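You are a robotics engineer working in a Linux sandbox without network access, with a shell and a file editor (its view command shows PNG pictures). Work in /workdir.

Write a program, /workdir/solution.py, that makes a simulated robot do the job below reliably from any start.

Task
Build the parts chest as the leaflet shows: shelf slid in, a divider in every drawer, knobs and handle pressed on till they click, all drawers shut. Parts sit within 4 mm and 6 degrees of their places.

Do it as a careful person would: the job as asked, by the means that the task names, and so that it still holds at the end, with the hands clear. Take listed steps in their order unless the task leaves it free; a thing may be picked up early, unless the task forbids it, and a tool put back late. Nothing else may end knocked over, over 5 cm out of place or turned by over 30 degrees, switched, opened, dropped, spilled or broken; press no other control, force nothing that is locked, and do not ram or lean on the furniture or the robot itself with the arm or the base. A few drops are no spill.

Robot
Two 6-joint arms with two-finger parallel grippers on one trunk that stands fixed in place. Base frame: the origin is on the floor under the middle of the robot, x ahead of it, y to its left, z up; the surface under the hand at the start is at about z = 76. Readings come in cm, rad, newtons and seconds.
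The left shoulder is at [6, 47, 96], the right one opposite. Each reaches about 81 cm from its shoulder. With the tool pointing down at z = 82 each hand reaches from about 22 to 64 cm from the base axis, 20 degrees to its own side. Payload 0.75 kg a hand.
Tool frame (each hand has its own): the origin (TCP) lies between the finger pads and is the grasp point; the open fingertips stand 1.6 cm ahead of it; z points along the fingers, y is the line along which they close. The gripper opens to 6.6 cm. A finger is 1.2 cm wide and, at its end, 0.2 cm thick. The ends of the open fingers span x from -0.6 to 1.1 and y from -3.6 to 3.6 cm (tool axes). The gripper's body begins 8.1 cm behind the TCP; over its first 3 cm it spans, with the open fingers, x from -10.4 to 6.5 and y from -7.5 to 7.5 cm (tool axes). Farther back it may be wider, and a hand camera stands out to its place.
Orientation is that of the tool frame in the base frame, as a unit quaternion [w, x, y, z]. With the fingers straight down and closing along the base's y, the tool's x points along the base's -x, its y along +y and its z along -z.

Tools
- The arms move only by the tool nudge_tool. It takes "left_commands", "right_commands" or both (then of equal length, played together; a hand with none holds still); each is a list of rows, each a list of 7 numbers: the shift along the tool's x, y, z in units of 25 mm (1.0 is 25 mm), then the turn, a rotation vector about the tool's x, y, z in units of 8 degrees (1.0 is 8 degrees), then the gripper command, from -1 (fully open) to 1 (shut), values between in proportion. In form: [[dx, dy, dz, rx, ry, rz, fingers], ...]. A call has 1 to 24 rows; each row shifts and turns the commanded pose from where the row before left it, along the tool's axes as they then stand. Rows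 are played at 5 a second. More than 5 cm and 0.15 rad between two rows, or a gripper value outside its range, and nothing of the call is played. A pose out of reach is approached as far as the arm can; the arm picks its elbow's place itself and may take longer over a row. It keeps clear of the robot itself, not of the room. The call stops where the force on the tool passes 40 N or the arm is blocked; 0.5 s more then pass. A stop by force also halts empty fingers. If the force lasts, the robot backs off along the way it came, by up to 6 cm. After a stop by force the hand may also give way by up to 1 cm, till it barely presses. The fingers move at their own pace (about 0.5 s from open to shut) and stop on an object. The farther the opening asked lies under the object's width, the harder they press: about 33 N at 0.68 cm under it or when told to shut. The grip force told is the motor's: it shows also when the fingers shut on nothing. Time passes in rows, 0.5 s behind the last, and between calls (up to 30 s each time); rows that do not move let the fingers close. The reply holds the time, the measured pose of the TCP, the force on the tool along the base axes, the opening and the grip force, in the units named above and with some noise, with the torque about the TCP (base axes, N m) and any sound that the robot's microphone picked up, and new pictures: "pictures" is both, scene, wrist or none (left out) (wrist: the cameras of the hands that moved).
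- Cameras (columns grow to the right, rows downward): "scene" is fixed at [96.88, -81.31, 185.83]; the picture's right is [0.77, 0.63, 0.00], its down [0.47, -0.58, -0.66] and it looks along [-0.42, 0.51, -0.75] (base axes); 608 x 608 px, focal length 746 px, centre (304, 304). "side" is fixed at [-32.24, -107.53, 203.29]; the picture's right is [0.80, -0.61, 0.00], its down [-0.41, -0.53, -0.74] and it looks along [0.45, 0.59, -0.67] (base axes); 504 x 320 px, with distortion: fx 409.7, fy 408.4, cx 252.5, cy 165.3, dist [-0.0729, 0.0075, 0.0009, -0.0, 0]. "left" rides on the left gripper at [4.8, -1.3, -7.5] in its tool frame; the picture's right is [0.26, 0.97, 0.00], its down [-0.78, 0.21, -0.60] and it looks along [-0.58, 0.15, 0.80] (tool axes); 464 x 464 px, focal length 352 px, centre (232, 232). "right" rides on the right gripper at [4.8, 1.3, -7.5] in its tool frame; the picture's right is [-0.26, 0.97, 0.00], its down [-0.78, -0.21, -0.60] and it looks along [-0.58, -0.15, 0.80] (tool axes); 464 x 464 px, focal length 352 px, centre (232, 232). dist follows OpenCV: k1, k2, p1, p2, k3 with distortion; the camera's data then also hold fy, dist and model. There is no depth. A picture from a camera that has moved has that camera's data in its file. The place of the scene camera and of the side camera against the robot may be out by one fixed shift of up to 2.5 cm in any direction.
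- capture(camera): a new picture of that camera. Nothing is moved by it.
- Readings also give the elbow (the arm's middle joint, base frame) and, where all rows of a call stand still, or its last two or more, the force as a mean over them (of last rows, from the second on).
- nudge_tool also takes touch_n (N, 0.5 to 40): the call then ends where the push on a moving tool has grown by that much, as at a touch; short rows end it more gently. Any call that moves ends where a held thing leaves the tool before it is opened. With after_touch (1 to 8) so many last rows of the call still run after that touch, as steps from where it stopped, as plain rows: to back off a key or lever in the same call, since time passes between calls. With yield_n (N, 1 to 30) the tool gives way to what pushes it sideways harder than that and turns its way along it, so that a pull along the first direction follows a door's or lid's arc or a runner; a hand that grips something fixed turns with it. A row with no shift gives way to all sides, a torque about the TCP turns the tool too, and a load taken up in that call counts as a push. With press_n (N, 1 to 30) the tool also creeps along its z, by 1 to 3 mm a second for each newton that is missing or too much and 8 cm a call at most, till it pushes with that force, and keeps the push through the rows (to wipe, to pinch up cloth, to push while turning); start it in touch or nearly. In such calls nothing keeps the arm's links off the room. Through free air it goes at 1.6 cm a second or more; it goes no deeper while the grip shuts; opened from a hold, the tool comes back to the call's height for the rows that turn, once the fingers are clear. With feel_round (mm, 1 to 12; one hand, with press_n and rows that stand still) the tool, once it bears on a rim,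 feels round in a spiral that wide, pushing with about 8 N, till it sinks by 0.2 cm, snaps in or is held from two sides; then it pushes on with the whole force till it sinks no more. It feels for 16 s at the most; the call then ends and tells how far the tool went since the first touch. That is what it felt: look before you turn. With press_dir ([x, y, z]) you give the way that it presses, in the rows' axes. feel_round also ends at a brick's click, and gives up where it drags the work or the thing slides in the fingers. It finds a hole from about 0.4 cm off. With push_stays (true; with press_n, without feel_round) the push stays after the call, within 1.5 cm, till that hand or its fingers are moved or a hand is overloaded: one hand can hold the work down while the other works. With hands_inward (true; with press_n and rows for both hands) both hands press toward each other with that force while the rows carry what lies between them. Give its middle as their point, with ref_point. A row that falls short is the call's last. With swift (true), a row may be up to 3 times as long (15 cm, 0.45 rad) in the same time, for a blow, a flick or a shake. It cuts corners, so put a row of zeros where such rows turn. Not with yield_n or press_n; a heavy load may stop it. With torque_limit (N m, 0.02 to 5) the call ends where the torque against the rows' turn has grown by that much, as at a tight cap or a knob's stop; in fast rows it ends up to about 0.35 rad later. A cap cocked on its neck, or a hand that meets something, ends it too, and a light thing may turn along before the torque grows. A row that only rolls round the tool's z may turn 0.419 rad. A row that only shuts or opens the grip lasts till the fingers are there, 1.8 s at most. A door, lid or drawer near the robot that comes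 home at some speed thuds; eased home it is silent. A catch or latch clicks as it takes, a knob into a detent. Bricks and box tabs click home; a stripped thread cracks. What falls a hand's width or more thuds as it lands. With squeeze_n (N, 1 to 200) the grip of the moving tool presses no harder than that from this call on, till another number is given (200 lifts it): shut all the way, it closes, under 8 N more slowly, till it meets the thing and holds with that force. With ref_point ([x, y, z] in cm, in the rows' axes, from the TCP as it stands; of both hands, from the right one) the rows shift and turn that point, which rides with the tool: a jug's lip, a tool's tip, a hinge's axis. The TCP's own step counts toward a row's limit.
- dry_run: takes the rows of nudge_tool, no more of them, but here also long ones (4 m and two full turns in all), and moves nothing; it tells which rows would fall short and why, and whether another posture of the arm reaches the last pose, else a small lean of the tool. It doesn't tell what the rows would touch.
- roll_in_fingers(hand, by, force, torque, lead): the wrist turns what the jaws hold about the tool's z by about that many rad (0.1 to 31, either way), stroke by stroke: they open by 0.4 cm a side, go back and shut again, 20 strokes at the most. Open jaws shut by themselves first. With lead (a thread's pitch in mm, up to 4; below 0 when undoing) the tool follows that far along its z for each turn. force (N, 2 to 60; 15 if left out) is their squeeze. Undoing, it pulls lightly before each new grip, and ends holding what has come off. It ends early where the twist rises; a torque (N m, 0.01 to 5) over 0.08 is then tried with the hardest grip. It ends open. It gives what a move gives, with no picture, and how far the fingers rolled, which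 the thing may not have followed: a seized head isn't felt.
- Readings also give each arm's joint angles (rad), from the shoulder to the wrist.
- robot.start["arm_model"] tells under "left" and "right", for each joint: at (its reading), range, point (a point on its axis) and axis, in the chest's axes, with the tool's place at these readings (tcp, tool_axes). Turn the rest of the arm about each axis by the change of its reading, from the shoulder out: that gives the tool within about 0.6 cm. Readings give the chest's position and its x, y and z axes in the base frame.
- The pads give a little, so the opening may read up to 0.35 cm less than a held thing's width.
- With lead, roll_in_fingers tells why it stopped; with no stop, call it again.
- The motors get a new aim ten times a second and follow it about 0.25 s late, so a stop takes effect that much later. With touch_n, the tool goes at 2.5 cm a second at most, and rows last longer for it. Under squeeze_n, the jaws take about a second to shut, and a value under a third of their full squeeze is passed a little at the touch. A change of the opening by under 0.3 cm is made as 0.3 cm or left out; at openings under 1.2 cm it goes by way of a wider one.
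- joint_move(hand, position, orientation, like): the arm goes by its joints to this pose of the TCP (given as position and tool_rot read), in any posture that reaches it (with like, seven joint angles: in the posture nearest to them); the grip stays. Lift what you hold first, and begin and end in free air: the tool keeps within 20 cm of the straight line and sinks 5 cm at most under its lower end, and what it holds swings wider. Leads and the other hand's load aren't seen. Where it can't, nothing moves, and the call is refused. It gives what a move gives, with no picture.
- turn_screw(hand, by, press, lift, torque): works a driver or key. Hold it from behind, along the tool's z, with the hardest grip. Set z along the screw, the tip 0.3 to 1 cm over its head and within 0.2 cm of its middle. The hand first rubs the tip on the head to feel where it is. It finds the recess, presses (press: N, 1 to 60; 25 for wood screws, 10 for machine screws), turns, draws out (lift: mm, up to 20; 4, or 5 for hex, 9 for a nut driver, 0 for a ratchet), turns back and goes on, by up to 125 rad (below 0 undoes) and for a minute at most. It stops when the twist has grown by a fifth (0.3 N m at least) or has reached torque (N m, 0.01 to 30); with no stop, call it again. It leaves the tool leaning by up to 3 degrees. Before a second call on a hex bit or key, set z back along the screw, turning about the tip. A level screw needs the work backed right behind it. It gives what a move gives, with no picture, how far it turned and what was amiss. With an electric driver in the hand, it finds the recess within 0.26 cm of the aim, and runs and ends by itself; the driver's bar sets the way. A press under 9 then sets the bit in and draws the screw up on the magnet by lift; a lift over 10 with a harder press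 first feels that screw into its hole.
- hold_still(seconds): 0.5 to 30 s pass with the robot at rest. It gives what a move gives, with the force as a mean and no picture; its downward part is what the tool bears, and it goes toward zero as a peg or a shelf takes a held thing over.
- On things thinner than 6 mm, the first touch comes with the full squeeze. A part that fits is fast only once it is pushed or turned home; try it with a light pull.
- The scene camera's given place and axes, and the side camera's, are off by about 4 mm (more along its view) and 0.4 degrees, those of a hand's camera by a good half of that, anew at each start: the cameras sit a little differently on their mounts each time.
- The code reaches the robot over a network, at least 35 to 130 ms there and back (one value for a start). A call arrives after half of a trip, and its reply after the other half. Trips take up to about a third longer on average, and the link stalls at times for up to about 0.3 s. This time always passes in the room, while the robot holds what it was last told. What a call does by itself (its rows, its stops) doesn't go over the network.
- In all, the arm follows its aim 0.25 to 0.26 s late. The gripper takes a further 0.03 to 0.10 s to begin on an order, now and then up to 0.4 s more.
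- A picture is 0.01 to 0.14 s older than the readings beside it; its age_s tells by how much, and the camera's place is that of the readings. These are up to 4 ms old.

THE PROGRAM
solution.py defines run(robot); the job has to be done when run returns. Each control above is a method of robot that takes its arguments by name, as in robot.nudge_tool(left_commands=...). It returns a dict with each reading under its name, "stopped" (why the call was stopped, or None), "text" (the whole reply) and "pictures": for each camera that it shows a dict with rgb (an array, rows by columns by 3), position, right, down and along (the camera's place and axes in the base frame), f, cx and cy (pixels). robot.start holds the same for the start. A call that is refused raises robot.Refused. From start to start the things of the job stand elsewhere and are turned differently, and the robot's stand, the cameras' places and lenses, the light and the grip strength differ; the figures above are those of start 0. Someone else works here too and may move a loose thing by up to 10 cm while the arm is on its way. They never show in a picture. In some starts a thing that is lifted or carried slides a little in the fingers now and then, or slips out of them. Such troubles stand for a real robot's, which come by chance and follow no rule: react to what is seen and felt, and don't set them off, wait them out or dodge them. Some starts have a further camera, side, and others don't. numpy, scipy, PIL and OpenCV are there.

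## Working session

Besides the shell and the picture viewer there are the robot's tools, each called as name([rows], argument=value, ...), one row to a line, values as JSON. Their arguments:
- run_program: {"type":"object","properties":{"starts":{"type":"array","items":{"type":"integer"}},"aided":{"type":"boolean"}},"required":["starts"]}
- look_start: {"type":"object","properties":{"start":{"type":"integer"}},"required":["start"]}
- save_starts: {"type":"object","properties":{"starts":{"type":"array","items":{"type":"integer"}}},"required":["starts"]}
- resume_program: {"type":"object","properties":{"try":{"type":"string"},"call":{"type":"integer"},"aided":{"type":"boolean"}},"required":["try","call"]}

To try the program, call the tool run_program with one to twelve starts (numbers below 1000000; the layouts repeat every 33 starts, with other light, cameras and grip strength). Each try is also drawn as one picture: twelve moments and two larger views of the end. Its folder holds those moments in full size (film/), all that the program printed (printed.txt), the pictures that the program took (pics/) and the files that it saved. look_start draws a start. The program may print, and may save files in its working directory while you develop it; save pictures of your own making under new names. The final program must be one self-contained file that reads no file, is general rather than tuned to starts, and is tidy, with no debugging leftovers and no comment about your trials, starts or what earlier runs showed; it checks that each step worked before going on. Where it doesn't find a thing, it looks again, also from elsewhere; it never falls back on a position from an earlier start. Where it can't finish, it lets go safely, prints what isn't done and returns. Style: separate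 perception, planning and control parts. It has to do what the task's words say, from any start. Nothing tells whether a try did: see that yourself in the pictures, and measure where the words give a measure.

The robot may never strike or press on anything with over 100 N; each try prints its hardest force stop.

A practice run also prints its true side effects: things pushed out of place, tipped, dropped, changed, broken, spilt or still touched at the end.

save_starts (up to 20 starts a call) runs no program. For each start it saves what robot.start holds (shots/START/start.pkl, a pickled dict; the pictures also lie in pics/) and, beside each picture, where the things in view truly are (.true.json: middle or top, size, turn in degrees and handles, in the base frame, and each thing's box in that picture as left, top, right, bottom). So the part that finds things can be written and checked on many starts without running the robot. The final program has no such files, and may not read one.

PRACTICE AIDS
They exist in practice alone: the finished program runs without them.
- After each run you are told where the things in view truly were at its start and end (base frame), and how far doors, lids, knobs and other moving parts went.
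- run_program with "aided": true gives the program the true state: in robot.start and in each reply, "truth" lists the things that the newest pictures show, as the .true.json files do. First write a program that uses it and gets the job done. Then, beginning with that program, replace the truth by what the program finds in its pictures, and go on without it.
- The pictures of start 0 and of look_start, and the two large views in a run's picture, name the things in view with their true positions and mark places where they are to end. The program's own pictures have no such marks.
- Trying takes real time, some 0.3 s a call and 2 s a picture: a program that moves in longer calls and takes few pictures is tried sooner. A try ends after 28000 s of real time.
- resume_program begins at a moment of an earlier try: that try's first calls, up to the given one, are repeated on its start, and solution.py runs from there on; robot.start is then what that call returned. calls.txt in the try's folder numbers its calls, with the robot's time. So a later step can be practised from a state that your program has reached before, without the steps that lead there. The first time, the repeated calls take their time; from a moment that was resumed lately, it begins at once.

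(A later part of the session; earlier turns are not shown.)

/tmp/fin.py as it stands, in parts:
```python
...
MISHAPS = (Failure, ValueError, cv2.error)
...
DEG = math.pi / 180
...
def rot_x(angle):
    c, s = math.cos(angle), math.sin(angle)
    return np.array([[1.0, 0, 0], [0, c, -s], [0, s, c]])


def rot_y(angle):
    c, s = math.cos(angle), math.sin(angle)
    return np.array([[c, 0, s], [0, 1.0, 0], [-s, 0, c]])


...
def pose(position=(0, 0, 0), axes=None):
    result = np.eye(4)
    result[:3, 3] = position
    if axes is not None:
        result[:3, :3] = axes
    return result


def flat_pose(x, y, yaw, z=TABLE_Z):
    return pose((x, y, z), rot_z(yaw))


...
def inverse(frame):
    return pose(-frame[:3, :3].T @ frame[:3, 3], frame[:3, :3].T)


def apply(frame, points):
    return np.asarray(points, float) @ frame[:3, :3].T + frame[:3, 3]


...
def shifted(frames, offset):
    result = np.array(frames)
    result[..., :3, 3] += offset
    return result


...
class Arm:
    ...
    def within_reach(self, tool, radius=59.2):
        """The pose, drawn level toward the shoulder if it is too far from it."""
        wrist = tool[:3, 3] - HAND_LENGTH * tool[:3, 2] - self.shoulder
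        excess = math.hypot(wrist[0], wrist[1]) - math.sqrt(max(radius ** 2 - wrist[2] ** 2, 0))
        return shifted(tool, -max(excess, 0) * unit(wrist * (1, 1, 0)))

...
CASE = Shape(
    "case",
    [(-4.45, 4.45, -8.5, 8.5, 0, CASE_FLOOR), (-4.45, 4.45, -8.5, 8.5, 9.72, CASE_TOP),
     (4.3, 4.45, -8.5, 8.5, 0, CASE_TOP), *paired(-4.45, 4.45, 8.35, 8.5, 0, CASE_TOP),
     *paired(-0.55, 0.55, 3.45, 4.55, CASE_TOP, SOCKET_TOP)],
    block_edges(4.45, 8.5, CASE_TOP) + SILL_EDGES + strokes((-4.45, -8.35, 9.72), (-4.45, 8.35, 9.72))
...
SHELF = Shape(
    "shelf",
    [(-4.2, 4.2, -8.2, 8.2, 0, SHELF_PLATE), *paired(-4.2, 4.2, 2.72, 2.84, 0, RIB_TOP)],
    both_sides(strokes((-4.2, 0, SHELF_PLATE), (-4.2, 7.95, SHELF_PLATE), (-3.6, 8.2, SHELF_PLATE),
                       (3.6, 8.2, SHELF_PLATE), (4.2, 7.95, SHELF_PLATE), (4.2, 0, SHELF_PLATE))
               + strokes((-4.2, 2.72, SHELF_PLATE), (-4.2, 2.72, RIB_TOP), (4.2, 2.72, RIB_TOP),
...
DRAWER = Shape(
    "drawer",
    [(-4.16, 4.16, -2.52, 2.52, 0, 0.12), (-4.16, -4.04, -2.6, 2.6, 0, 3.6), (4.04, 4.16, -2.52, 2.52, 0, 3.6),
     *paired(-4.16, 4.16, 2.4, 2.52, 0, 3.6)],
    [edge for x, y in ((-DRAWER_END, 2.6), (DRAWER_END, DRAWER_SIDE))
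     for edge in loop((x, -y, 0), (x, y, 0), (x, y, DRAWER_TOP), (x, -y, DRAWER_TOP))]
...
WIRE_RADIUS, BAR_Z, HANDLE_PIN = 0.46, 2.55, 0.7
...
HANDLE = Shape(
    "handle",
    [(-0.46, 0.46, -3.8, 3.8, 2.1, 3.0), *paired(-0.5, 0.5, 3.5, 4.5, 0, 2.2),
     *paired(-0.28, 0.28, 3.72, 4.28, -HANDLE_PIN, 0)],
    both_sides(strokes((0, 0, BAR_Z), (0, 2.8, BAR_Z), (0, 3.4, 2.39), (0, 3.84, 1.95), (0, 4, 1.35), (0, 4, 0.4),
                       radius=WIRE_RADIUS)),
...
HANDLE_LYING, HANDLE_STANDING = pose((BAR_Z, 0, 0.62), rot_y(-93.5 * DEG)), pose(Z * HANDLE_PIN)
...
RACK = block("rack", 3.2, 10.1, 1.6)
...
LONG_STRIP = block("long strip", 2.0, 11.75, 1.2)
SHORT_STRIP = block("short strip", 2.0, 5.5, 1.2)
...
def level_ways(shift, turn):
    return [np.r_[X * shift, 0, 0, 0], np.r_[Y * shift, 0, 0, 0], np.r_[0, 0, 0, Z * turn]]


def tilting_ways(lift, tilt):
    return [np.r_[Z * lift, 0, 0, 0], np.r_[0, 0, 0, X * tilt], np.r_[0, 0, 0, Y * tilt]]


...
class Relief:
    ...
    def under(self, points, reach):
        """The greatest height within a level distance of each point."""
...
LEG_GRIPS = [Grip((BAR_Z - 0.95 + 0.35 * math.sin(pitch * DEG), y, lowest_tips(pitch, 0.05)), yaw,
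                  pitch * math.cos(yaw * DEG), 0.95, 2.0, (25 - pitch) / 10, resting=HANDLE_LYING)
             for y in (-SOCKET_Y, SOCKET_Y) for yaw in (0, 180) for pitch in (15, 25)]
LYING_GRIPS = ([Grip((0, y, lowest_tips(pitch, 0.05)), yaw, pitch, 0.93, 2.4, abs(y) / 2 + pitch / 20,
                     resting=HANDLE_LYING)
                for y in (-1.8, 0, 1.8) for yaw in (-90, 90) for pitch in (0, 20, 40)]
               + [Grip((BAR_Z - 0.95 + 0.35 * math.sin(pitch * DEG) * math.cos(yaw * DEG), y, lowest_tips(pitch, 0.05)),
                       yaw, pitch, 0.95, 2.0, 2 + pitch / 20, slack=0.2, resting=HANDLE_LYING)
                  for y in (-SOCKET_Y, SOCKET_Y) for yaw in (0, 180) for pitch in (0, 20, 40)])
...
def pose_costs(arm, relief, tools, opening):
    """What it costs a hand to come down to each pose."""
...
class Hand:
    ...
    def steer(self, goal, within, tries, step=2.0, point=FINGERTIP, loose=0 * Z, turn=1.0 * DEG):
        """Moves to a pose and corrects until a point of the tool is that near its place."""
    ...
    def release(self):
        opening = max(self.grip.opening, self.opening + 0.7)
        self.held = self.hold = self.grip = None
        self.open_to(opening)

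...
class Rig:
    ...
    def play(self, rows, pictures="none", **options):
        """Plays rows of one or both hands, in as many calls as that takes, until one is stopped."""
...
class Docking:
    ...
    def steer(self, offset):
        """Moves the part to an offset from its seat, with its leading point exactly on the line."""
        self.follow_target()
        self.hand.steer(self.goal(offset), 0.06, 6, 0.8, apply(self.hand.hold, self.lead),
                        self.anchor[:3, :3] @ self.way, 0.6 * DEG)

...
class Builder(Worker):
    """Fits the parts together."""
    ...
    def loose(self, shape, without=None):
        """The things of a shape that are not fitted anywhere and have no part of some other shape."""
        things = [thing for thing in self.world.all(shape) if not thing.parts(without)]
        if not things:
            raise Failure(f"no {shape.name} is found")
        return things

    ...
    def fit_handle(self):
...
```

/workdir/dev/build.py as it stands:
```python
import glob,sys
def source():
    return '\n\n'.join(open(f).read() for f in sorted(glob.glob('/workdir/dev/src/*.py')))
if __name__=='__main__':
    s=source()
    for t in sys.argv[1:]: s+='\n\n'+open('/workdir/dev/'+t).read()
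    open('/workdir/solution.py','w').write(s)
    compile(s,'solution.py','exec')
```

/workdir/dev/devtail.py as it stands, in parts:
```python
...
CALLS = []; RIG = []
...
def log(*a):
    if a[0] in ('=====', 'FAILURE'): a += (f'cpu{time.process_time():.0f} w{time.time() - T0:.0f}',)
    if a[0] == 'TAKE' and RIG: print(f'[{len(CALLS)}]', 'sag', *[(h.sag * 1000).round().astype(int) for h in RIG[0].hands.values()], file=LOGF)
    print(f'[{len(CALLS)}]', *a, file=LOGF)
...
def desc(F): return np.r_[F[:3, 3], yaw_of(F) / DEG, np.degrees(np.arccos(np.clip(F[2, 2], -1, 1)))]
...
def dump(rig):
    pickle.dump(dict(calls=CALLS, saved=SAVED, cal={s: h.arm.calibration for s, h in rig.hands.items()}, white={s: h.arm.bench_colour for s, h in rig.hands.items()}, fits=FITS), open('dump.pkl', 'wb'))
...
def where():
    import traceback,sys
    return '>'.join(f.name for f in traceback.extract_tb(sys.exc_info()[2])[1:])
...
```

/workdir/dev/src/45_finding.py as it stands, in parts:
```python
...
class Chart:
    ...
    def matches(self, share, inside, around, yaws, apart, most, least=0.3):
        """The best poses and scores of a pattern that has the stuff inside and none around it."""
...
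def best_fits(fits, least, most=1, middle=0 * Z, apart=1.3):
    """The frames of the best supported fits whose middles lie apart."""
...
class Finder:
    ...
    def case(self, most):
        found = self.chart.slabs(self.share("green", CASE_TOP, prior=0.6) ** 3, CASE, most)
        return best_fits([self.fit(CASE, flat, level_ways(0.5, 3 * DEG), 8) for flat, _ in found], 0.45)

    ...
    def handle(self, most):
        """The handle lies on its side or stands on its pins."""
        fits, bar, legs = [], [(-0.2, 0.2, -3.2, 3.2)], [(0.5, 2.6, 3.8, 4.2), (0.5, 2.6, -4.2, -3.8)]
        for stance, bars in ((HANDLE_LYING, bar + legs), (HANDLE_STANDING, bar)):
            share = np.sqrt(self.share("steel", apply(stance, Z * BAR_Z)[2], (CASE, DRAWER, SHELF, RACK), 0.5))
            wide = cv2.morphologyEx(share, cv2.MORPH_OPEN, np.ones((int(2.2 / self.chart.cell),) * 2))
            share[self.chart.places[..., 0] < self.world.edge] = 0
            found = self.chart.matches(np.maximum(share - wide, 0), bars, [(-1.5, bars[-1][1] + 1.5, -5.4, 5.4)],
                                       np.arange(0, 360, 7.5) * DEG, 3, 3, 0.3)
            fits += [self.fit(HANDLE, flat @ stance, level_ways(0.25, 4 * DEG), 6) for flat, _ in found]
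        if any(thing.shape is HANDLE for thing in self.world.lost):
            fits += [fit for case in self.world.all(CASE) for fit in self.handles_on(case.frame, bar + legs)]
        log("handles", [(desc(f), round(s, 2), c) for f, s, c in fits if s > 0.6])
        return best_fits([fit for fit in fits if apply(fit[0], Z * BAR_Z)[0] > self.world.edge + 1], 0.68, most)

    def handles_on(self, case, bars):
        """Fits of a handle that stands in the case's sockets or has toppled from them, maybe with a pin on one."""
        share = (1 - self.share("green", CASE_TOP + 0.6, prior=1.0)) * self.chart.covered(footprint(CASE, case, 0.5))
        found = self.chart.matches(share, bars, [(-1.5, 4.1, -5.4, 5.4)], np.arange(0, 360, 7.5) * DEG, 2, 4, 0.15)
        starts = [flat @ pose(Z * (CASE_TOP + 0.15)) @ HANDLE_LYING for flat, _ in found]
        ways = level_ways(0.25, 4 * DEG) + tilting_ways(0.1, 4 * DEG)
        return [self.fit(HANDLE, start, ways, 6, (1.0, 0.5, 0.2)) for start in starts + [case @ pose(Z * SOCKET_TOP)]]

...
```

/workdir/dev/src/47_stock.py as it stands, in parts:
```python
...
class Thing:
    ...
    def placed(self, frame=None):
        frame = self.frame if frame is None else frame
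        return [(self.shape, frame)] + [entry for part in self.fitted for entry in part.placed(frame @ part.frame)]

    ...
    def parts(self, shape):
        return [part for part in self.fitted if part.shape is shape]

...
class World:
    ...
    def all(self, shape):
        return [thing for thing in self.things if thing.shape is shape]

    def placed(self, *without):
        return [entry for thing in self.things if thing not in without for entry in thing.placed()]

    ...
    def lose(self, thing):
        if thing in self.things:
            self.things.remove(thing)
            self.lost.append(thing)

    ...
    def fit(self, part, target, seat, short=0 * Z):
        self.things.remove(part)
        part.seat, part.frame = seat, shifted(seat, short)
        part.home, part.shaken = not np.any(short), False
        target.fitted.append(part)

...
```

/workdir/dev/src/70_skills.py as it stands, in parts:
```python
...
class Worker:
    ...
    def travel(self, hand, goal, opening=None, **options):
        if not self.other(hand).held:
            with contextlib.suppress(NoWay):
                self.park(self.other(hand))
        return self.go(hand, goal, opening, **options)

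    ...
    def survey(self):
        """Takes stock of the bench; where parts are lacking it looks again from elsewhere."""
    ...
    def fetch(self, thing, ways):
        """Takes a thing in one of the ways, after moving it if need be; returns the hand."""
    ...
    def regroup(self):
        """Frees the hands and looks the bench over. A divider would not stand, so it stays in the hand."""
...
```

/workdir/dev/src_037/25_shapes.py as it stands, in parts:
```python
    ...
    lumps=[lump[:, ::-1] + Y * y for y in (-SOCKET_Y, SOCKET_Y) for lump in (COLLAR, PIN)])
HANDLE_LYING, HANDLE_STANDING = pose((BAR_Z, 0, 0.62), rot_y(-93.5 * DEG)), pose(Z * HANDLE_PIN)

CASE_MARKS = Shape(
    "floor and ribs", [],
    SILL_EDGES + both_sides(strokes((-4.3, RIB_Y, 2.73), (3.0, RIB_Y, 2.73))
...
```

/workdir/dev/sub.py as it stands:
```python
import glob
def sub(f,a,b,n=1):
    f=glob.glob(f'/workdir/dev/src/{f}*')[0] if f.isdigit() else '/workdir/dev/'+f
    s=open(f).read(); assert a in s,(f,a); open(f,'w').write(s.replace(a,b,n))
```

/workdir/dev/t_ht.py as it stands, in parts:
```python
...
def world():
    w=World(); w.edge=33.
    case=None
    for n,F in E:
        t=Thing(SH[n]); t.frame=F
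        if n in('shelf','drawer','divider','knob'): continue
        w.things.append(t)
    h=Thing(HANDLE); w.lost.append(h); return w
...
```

```bash
cd /workdir/dev; cp -r src src_040; cp /workdir/solution.py solution_040.py; sed -n 1,29p src/48_closeup.py; sed -n 75,110p src/45_finding.py; cat src/50_relief.py; grep -n "^LONG_STRIP\|^SHORT_STRIP\|^RACK\|^REST\|^SLANTS" -A4 src/*.py | cut -c1-170; sed -n 135,215p src/55_routes.py
```

```text
# ---------------------------------------------------------------------------
# Perception: measuring one thing in a picture from close by
# ---------------------------------------------------------------------------


def fit_standing(thing, view, others):
    """The frame of a thing that stands on the bench, or None if it is not near its known place."""
    tilts = tilting_ways(0.15, 1.5 * DEG) if thing.askew or thing.shape is SHELF else tilting_ways(0.08, 0.2 * DEG)
    ways = level_ways(0.3, (6 if thing.shape is KNOB else 3) * DEG) + tilts
    frame, support, count = fit_widely(thing.look, thing.frame, [view], ways, others)
    if thing.shape is KNOB and support < 0.9:
        frame, support, count = refit_knob((frame, support, count), thing.frame, [view], ways, others)
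    log("measure", thing.shape.name, desc(frame), dd(thing.frame, frame), round(support, 2), count)
    shot("m", view, thing.placed(frame))
    return frame if support > (0.45 if distance(frame, thing.frame) < 0.4 else 0.62) else None


def swivelled(thing, frame, tool, angle):
    """The frame of a thing after its weight has turned it by an angle between the pads."""
    axis, pads = tool[:3, 1], apply(tool, Z * 0.8)
    sense = np.sign(cross(apply(frame, thing.shape.middle) - pads, -Z) @ axis)
    return pose(pads, rotation(sense * angle * axis)) @ shifted(frame, -pads)


def slid_frames(thing, frame, tool):
    """Where a thing may be that has slid far between the pads, and may also droop."""
    axis = tool[:3, 1]
    down = unit(axis[2] * axis - Z)
    aside = [shifted(frame, side * 0.8 * cross(down, axis) + drop * down) for side in (-1, 1) for drop in (0, 0.9)]
    showing = [view for view in views if view.shows(frame[:3, 3] + Z)]
    return sorted(showing, key=lambda view: np.linalg.norm(view.camera[:3, 3] - frame[:3, 3]))[:count]


def footprint(shape, frame, margin=0.0):
    bounds = zip(shape.low - margin, shape.high + margin)
    return apply(frame, list(itertools.product(*bounds)))[:, :2]


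def marks_evidence(thing, frame, views, others):
    """By how many pieces of edge more than by chance the pictures bear out the marks of a front and the parts."""
    marks, chance = (CASE_MARKS, 0.68) if thing.shape is CASE else (DRAWER_MARKS, 0.4)
    for part in thing.parts(DIVIDER) + thing.parts(KNOB):
        marks = marks.joined(part.shape, part.frame[:3, 3])
    support, count = edge_support(marks, frame, views, thing.placed(frame) + others)
    return (support - chance) * count


def facing_evidence(thing, frame, views, others):
    return marks_evidence(thing, frame, views, others) - marks_evidence(thing, turned(frame), views, others)


def best_fits(fits, least, most=1, middle=0 * Z, apart=1.3):
    """The frames of the best supported fits whose middles lie apart."""
    frames = []
    for frame, support, count in sorted(fits, key=lambda fit: 2 / (fit[2] + 1) - fit[1]):
        alone = all(distance(frame @ pose(middle), other @ pose(middle)) > apart for other in frames)
        if support > least and count >= 12 and alone:
            frames.append(frame)
    return frames[:most]


def aim_knob(views, middle):
    """The fit of a knob that lies on its side near a place: the red body, and the way its steel pin points."""
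    chart = Chart(views, around(pose(middle), 2.6), 0.1)
    red, steel = (chart.share(stuff, middle[2] - TABLE_Z)[0] for stuff in ("red", "steel"))
# ---------------------------------------------------------------------------
# Planning: what is in the way
# ---------------------------------------------------------------------------


class Relief:
    """The height of all that stands on the bench, on a grid. A standing handle topples easily and gets more room."""

    CELL, CORNER, SIZE = 0.2, np.array([26.0, -80.0]), (310, 780)

    def __init__(self, world, *without):
        self.edge, self.things = world.edge, [thing for thing in world.things if thing not in without]
        self.heights = np.maximum(self.patches(world.clutter, 60, 15), self.patches(world.blind, 2 * KNOB_RADIUS, 3))
        slabs = []
        for shape, frame in world.placed(*without):
            boxes = zip(shape.centres, shape.halves)
            if shape is LEAFLET:
                boxes = [((4, 0, z), (4, 21, 1)) for z in range(1, 31, 2)]
            elif shape is DRAWER:
                boxes = [(shape.middle, shape.high - shape.middle)]
            elif shape is HANDLE and frame[2, 2] > 0.5:
                boxes = [(shape.middle, shape.high - shape.middle + (1.0, 1.0, 0.3))]
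            for centre, half in boxes:
                corners = apply(frame, centre + half * np.array(list(itertools.product((-1, 1), repeat=3))))
                slabs.append((corners[:, 2].max() - TABLE_Z, corners[:, :2]))
        standing = np.zeros_like(self.heights)
        for height, outline in sorted(slabs, key=lambda slab: slab[0]):
            cells = np.round((outline - self.CORNER) / self.CELL * 16).astype(np.int32)
            cv2.fillConvexPoly(standing, cv2.convexHull(cells), float(height), shift=4)
        self.heights = np.maximum(self.heights, standing)
        self.widened = {}

    def patches(self, places, height, size):
        heights = np.zeros(self.SIZE[::-1], np.float32)
        heights[tuple(self.cells(places)[::-1])] = height
        return cv2.dilate(heights, np.ones((size, size), np.uint8))

    def cells(self, points):
        return [np.clip((points[..., axis] - self.CORNER[axis]) / self.CELL + 0.5, 0, self.SIZE[axis] - 1)
                .astype(np.int32) for axis in (0, 1)]

    def under(self, points, reach):
        """The greatest height within a level distance of each point."""
        radius = round(reach / self.CELL)
        if radius not in self.widened:
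            disc = cv2.getStructuringElement(cv2.MORPH_ELLIPSE, (2 * radius + 1,) * 2)
            self.widened[radius] = cv2.dilate(self.heights, disc)
        columns, rows = self.cells(points)
        return self.widened[radius][rows, columns]

    def rise(self, frames, points, margin, radius=0.0, floor=0.0, droop=0.0):
        """How far each frame has to be raised for balls round these of its points to keep a margin from the things.

        Above things they keep droop more; from the bare bench they need only keep the distance floor.
        """
        points = apply_each(frames, points)
        heights = self.under(points, margin + radius)
        needed = np.where(heights > 0, heights + margin + droop, floor)
        return TABLE_Z + radius + np.max(needed - points[..., 2], axis=1)

    def hand_rise(self, tools, opening, margin, floor=0.0):
        return np.maximum(self.rise(tools, finger_points(round(opening, 1)), margin, floor=floor),
                          self.rise(tools, BALLS, 0.3 + margin, BALL_RADIUS, 0.5))

    def clears(self, frames, points, margin, floor=0.0):
        return self.rise(frames, points, margin, floor=floor) <= 0

    def clears_hand(self, tools, opening, margin, floor=0.0):
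        return self.hand_rise(tools, opening, margin, floor) <= 0

    def crowding(self, tools, opening):
        """A cost for the hand's nearness to things, infinite where it would touch them."""
        costs = np.where(self.clears_hand(tools, opening, 0.0), 4.0, np.inf)
        for margin, cost in ((0.4, 1.2), (1.0, 0.0)):
            fits = np.flatnonzero(costs < np.inf)
            costs[fits[self.clears_hand(tools[fits], opening, margin)]] = cost
        return costs
src/25_shapes.py:139:SLANTS = [DRAWER.resting(rotation(sign * tilt * DEG * axis))[0]
src/25_shapes.py-140-          for sign in (1, -1) for axis, tilt in ((Y, 9), (Y, 19), (X, 14), (X, 28))]
src/25_shapes.py-141-TUMBLES = [DRAWER.resting(rotation(sign * 90 * DEG * axis)) for sign in (1, -1) for axis in (X, Y)]
src/25_shapes.py-142-ON_ITS_BACK, UPSIDE_DOWN = (DRAWER.resting(attitude)[0] for attitude in (rot_y(90 * DEG), rot_x(180 * DEG)))
src/25_shapes.py-143-
--
src/25_shapes.py:179:RACK = block("rack", 3.2, 10.1, 1.6)
src/25_shapes.py-180-SLOTS = [pose((0, y, 0.8), rot_z(math.pi / 2)) for y in 3.2 * np.arange(-2.5, 3)]
src/25_shapes.py:181:LONG_STRIP = block("long strip", 2.0, 11.75, 1.2)
src/25_shapes.py:182:SHORT_STRIP = block("short strip", 2.0, 5.5, 1.2)
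src/25_shapes.py:183:REST = Shape("rest", [*paired(-4.0, 4.0, 4.3, 5.8, 0, 1.6), (-1.2, 1.2, -4.3, 4.3, 0, 0.8)],
src/25_shapes.py-184-             both_sides(loop((-4, 4.3, 1.6), (4, 4.3, 1.6), (4, 5.8, 1.6), (-4, 5.8, 1.6))))
src/25_shapes.py-185-LEAFLET_LEAN = 22 * DEG
src/25_shapes.py-186-LEAFLET = Shape("leaflet", [(0, 8, -21, 21, -1, 30.6)],
src/25_shapes.py-187-                loop((0, -21, 0.4), (0, 21, 0.4), (0, 21, 30.6), (0, -21, 30.6)), piece=2.5, opaque=False)


def passed_over(case, spots, things):
    """Which of the things the case would pass over on its straight way to a spot: a row for each spot."""
    twists = [difference(case.frame, spot) for spot in spots]
    frames = np.array([nudged(case.frame, share * twist) for twist in twists for share in np.arange(1, 12) / 12])
    return np.stack([case_touches(frames, apply(thing.frame, thing.underside), 0.9).reshape(len(spots), -1).any(1)
                     for thing in things], 1)


def crossing_costs(case, spots, things):
    """The case has little to hold it by, so it is kept low: parts are cleared from its way, and the rest shunned."""
    passed = passed_over(case, spots, things)
    fixed = passed[:, [not movable(thing) for thing in things]].sum(1)
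    return np.where(fixed < 2, MOVE_PRICE * (passed.sum(1) + 1.5 * fixed), np.inf)


def wrist_turns(arm, start, ends):
    """A cost for each of the ends at which the hand only gets from a start by turning the long way round."""
    return 2 * MOVE_PRICE * ramp(np.nan_to_num(np.abs(arm.solve(ends)[:, 5] - arm.solve(start)[5])), 2.8, 4.5)


def plan_move(arms, world, thing, worth):
    """The first move (arm, grip, spot) of the cheapest route to a good place, or None to leave the thing be.

    worth gives the cost of going on from each of an array of frames, among the things of a relief.
    """
    relief = Relief(world, thing)
    unlucky = MOVE_PRICE * max(0, thing.setbacks - 2)
    staying = worth(relief, thing.frame[None])[0] + unlucky
    if staying < MOVE_PRICE:
        return None
    holds = [(arm, grip) for arm in arms for grip in grips_for(thing)]
    taking = np.array([grip_costs(arm, relief, thing.frame[None], [grip])[0, 0] for arm, grip in holds])
    spots, spot_costs = free_spots(world, relief, thing, stances(thing)[:1 + thing.askew])
    near = np.linalg.norm(spots[:, :2, 3] - thing.frame[:2, 3], axis=1) < 4
    to_go = direct = worth(relief, spots) + spot_costs + MOVE_PRICE + unlucky * near

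    def costs_at(chosen, wanted):
        table = np.full((len(spots), len(holds)), np.inf)
        for index in np.flatnonzero(wanted):
            arm, grip = holds[index]
            table[chosen, index] = putting_costs(arm, relief, spots[chosen] @ grip.pose, grip.opening) + grip.price(arm)
        return table

    totals = taking + costs_at(to_go < np.inf, taking < np.inf) + to_go[:, None]
    if min(staying, np.min(totals, initial=np.inf)) > 2.5 * MOVE_PRICE and taking.min() < np.inf:
        costs = costs_at(slice(None), (taking < np.inf) | [grip.cost < 3 or thing.askew for _, grip in holds])
        for _ in range(3):
            onward = np.min(costs + to_go[:, None], axis=0, initial=np.inf)
            to_go = np.minimum(to_go, np.min(costs + onward, axis=1) + spot_costs + MOVE_PRICE)
        totals = taking + costs + to_go[:, None]
    least = np.min(totals, axis=1, initial=np.inf)
    if np.any(least < staying):
        final = to_go[least.argmin()] == direct[least.argmin()]
        rivals = np.flatnonzero((to_go == direct) & (least < staying) if final else least < least.min() + MOVE_PRICE)
        rivals = rivals[np.argsort(least[rivals])[:400 if thing.shape is CASE else 150]]
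        spots, totals = spots[rivals], totals[rivals]
        if final:
            most = np.inf if thing.shape is CASE else 3 * MOVE_PRICE
            totals += np.minimum(fragility(worth, relief, spots), most)[:, None]
        if thing.shape is CASE:
            totals += crossing_costs(thing, spots, relief.things)[:, None]
            totals += np.stack([wrist_turns(arm, thing.frame @ grip.pose, spots @ grip.pose) for arm, grip in holds], 1)
        spot, hold = np.unravel_index(totals.argmin(), totals.shape)
        log("plan", thing.shape.name, round(staying, 1), round(least.min(), 1), round(totals.min(), 1), final, len(rivals))
        if totals[spot, hold] < staying:
            return (*holds[hold], spots[spot])
    if staying == np.inf:
        raise NoWay(f"no way to bring the {thing.shape.name} where it is needed")
    return None


def taking_cost(arms, world, thing):
    relief = Relief(world, thing)
    return min(grip_costs(arm, relief, thing.frame[None], grips_for(thing)).min() for arm in arms)


def reaching_points(arms, relief, thing, most=12):
    """For each of the best ways to take a thing, the points that the hand fills as it comes down, and their radii."""
    ways = [(arm, grip, 0.0) for arm in arms for grip in grips_for(thing)]
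```

```bash
cd /workdir/dev; cat > ed.py <<'EOF'
from sub import sub
sub('45','''        """The handle lies on its side or stands on its pins."""
        fits, bar, legs = [], [(-0.2, 0.2, -3.2, 3.2)], [(0.5, 2.6, 3.8, 4.2), (0.5, 2.6, -4.2, -3.8)]
        for stance, bars in ((HANDLE_LYING, bar + legs), (HANDLE_STANDING, bar)):
            share = np.sqrt(self.share("steel", apply(stance, Z * BAR_Z)[2], (CASE, DRAWER, SHELF, RACK), 0.5))
            wide = cv2.morphologyEx(share, cv2.MORPH_OPEN, np.ones((int(2.2 / self.chart.cell),) * 2))
            share[self.chart.places[..., 0] < self.world.edge] = 0
            found = self.chart.matches(np.maximum(share - wide, 0), bars, [(-1.5, bars[-1][1] + 1.5, -5.4, 5.4)],
                                       np.arange(0, 360, 7.5) * DEG, 3, 3, 0.3)
            fits += [self.fit(HANDLE, flat @ stance, level_ways(0.25, 4 * DEG), 6) for flat, _ in found]
        if any(thing.shape is HANDLE for thing in self.world.lost):
            fits += [fit for case in self.world.all(CASE) for fit in self.handles_on(case.frame, bar + legs)]
        return best_fits([fit for fit in fits if apply(fit[0], Z * BAR_Z)[0] > self.world.edge + 1], 0.68, most)
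''','''        """The handle lies on its side or stands on its pins. One that has been lost may be on top of something."""
        bar, legs = [(-0.2, 0.2, -3.2, 3.2)], [(0.5, 2.6, 3.8, 4.2), (0.5, 2.6, -4.2, -3.8)]
        fits = [self.fit(HANDLE, flat @ stance, level_ways(0.25, 4 * DEG), 6)
                for stance, bars in ((HANDLE_LYING, bar + legs), (HANDLE_STANDING, bar))
                for flat in self.wires(bars, apply(stance, Z * BAR_Z)[2], (CASE, DRAWER, SHELF, RACK))]
        if any(thing.shape is HANDLE for thing in self.world.lost):
            fits += [fit for case in self.world.all(CASE) for fit in self.handles_on(case.frame, bar + legs)]
            fits += self.propped_handles(bar + legs)
        return best_fits([fit for fit in fits if apply(fit[0], Z * BAR_Z)[0] > self.world.edge + 1], 0.68, most)

    def wires(self, bars, height, without):
        """The poses at which thin steel shows in a pattern of bars at some height."""
        share = np.sqrt(self.share("steel", height, without, 0.5))
        wide = cv2.morphologyEx(share, cv2.MORPH_OPEN, np.ones((int(2.2 / self.chart.cell),) * 2))
        share[self.chart.places[..., 0] < self.world.edge] = 0
        found = self.chart.matches(np.maximum(share - wide, 0), bars, [(-1.5, bars[-1][1] + 1.5, -5.4, 5.4)],
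                                   np.arange(0, 360, 7.5) * DEG, 3, 3, 0.3)
        return [flat for flat, _ in found]

    def propped_handles(self, bars):
        """Fits of a handle that lies on the woodwork or leans on it. Being freer, they count a little less."""
        ways = level_ways(0.25, 4 * DEG) + tilting_ways(0.2, 5 * DEG)
        fits = [self.fit(HANDLE, flat @ prop @ HANDLE_LYING, ways, 6, (1.0, 0.5, 0.2))
                for flat in self.wires(bars, 1.6, (CASE, DRAWER, SHELF)) for prop in HANDLE_PROPS]
        return [(frame, support - 0.06, count) for frame, support, count in fits]
''')
sub('25','''HANDLE_LYING, HANDLE_STANDING = pose((BAR_Z, 0, 0.62), rot_y(-93.5 * DEG)), pose(Z * HANDLE_PIN)
''','''HANDLE_LYING, HANDLE_STANDING = pose((BAR_Z, 0, 0.62), rot_y(-93.5 * DEG)), pose(Z * HANDLE_PIN)
HANDLE_PROPS = [pose((0.8, 0, 0.9), rot_x(roll * DEG) @ rot_y(pitch * DEG)) @ pose(-0.8 * X)
                for roll in (-11, 0, 11) for pitch in (-20, 0, 20)]
''')
EOF
python3 ed.py
cat > e13.py <<'EOF'
class Enough(BaseException): pass
def experiment(rig):
    """sets the handle down across a piece of woodwork, forgets where, and lets the program go on"""
    b = Builder(rig); play = rig.play
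    def limited(*a, **k):
        if len(CALLS) > 330: raise Enough()
        return play(*a, **k)
    rig.play = limited
    try:
        b.survey()
        rng = np.random.default_rng(int(abs(b.case.frame[0, 3]) * 1e4))
        H = b.loose(HANDLE)[0]
        ways = [(arm, g, 0.0) for arm in b.free_arms for g in LYING_GRIPS[:18] + LEG_GRIPS]
        h = b.fetch(H, ways)
        relief = b.relief()
        woods = [t for t in b.world.things if t.shape in (SHORT_STRIP, LONG_STRIP)]
        best = None
        for k in range(600):
            t = woods[rng.integers(len(woods))]
            p = apply(t.frame, (rng.uniform(-3.5, 3.5), rng.uniform(-1, 1) * (t.shape.high[1] + 2), 0))
            F = shifted(flat_pose(p[0], p[1], rng.uniform(0, 6.28)) @ HANDLE_LYING, 1.7 * Z)
            P = apply(F, H.underside); on = (relief.under(P, 0) > 0).mean()
            T = F @ inverse(h.hold)
            if not 0.25 < on < 0.7 or P[:, 0].min() < b.world.edge + 2.5 or relief.under(P, 1.5).max() > 1.3: continue
            if pose_costs(h.arm, relief, shifted(T, Z)[None], h.grip.opening)[0] < 3:
                best = T; break
        if best is None:
            print('no spot'); return
        b.travel(h, shifted(best, 2 * Z)); h.steer(best, 0.2, 3)
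        H.frame = h.tool @ h.hold; log('LEFT AT', desc(H.frame))
        h.refuge = h.arm.within_reach(shifted(h.tool, 5 * Z)); h.release(); b.world.lose(H)
        b.regroup()
        log('STATE', [(desc(t.frame), t.frame[2, :3]) for t in b.world.all(HANDLE)])
        pickle.dump([(s.name, F) for s, F in b.world.placed()], open('things.pkl', 'wb'))
        pickle.dump(b.world.edge, open('edge.pkl', 'wb'))
        for k in range(3):
            try:
                if k: b.regroup()
                b.fit_handle()
                print('fitted after', k, 'failures', [p.home for p in b.case.parts(HANDLE)]); break
            except MISHAPS as e:
                log('FAILURE', e, where()); print(e)
    except Enough: print('cut')
    print(len(CALLS), 'calls')
EOF
python3 build.py devtail.py e13.py
```

```text
Traceback (most recent call last):
  File "/workdir/dev/ed.py", line 2, in <module>
    sub('45','''        """The handle lies on its side or stands on its pins."""
    ~~~^^^^^^^^^^^^^^^^^^^^^^^^^^^^^^^^^^^^^^^^^^^^^^^^^^^^^^^^^^^^^^^^^^^^^^^^^
            fits, bar, legs = [], [(-0.2, 0.2, -3.2, 3.2)], [(0.5, 2.6, 3.8, 4.2), (0.5, 2.6, -4.2, -3.8)]
            ^^^^^^^^^^^^^^^^^^^^^^^^^^^^^^^^^^^^^^^^^^^^^^^^^^^^^^^^^^^^^^^^^^^^^^^^^^^^^^^^^^^^^^^^^^^^^^
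    ...<34 lines>...
            return [(frame, support - 0.06, count) for frame, support, count in fits]
            ^^^^^^^^^^^^^^^^^^^^^^^^^^^^^^^^^^^^^^^^^^^^^^^^^^^^^^^^^^^^^^^^^^^^^^^^^
    ''')
    ^^^^
  File "/workdir/dev/sub.py", line 4, in sub
    s=open(f).read(); assert a in s,(f,a); open(f,'w').write(s.replace(a,b,n))
                             ^^^^^^
AssertionError: ('/workdir/dev/src/45_finding.py', '        """The handle lies on its side or stands on its pins."""\n        fits, bar, legs = [], [(-0.2, 0.2, -3.2, 3.2)], [(0.5, 2.6, 3.8, 4.2), (0.5, 2.6, -4.2, -3.8)]\n        for stance, bars in ((HANDLE_LYING, bar + legs), (HANDLE_STANDING, bar)):\n            share = np.sqrt(self.share("steel", apply(stance, Z * BAR_Z)[2], (CASE, DRAWER, SHELF, RACK), 0.5))\n            wide = cv2.morphologyEx(share, cv2.MORPH_OPEN, np.ones((int(2.2 / self.chart.cell),) * 2))\n            share[self.chart.places[..., 0] < self.world.edge] = 0\n            found = self.chart.matches(np.maximum(share - wide, 0), bars, [(-1.5, bars[-1][1] + 1.5, -5.4, 5.4)],\n                                       np.arange(0, 360, 7.5) * DEG, 3, 3, 0.3)\n            fits += [self.fit(HANDLE, flat @ stance, level_ways(0.25, 4 * DEG), 6) for flat, _ in found]\n        if any(thing.shape is HANDLE for thing in self.world.lost):\n            fits += [fit for case in self.world.all(CASE) for fit in self.handles_on(case.frame, bar + legs)]\n        return best_fits([fit for fit in fits if apply(fit[0], Z * BAR_Z)[0] > self.world.edge + 1], 0.68, most)\n')
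```

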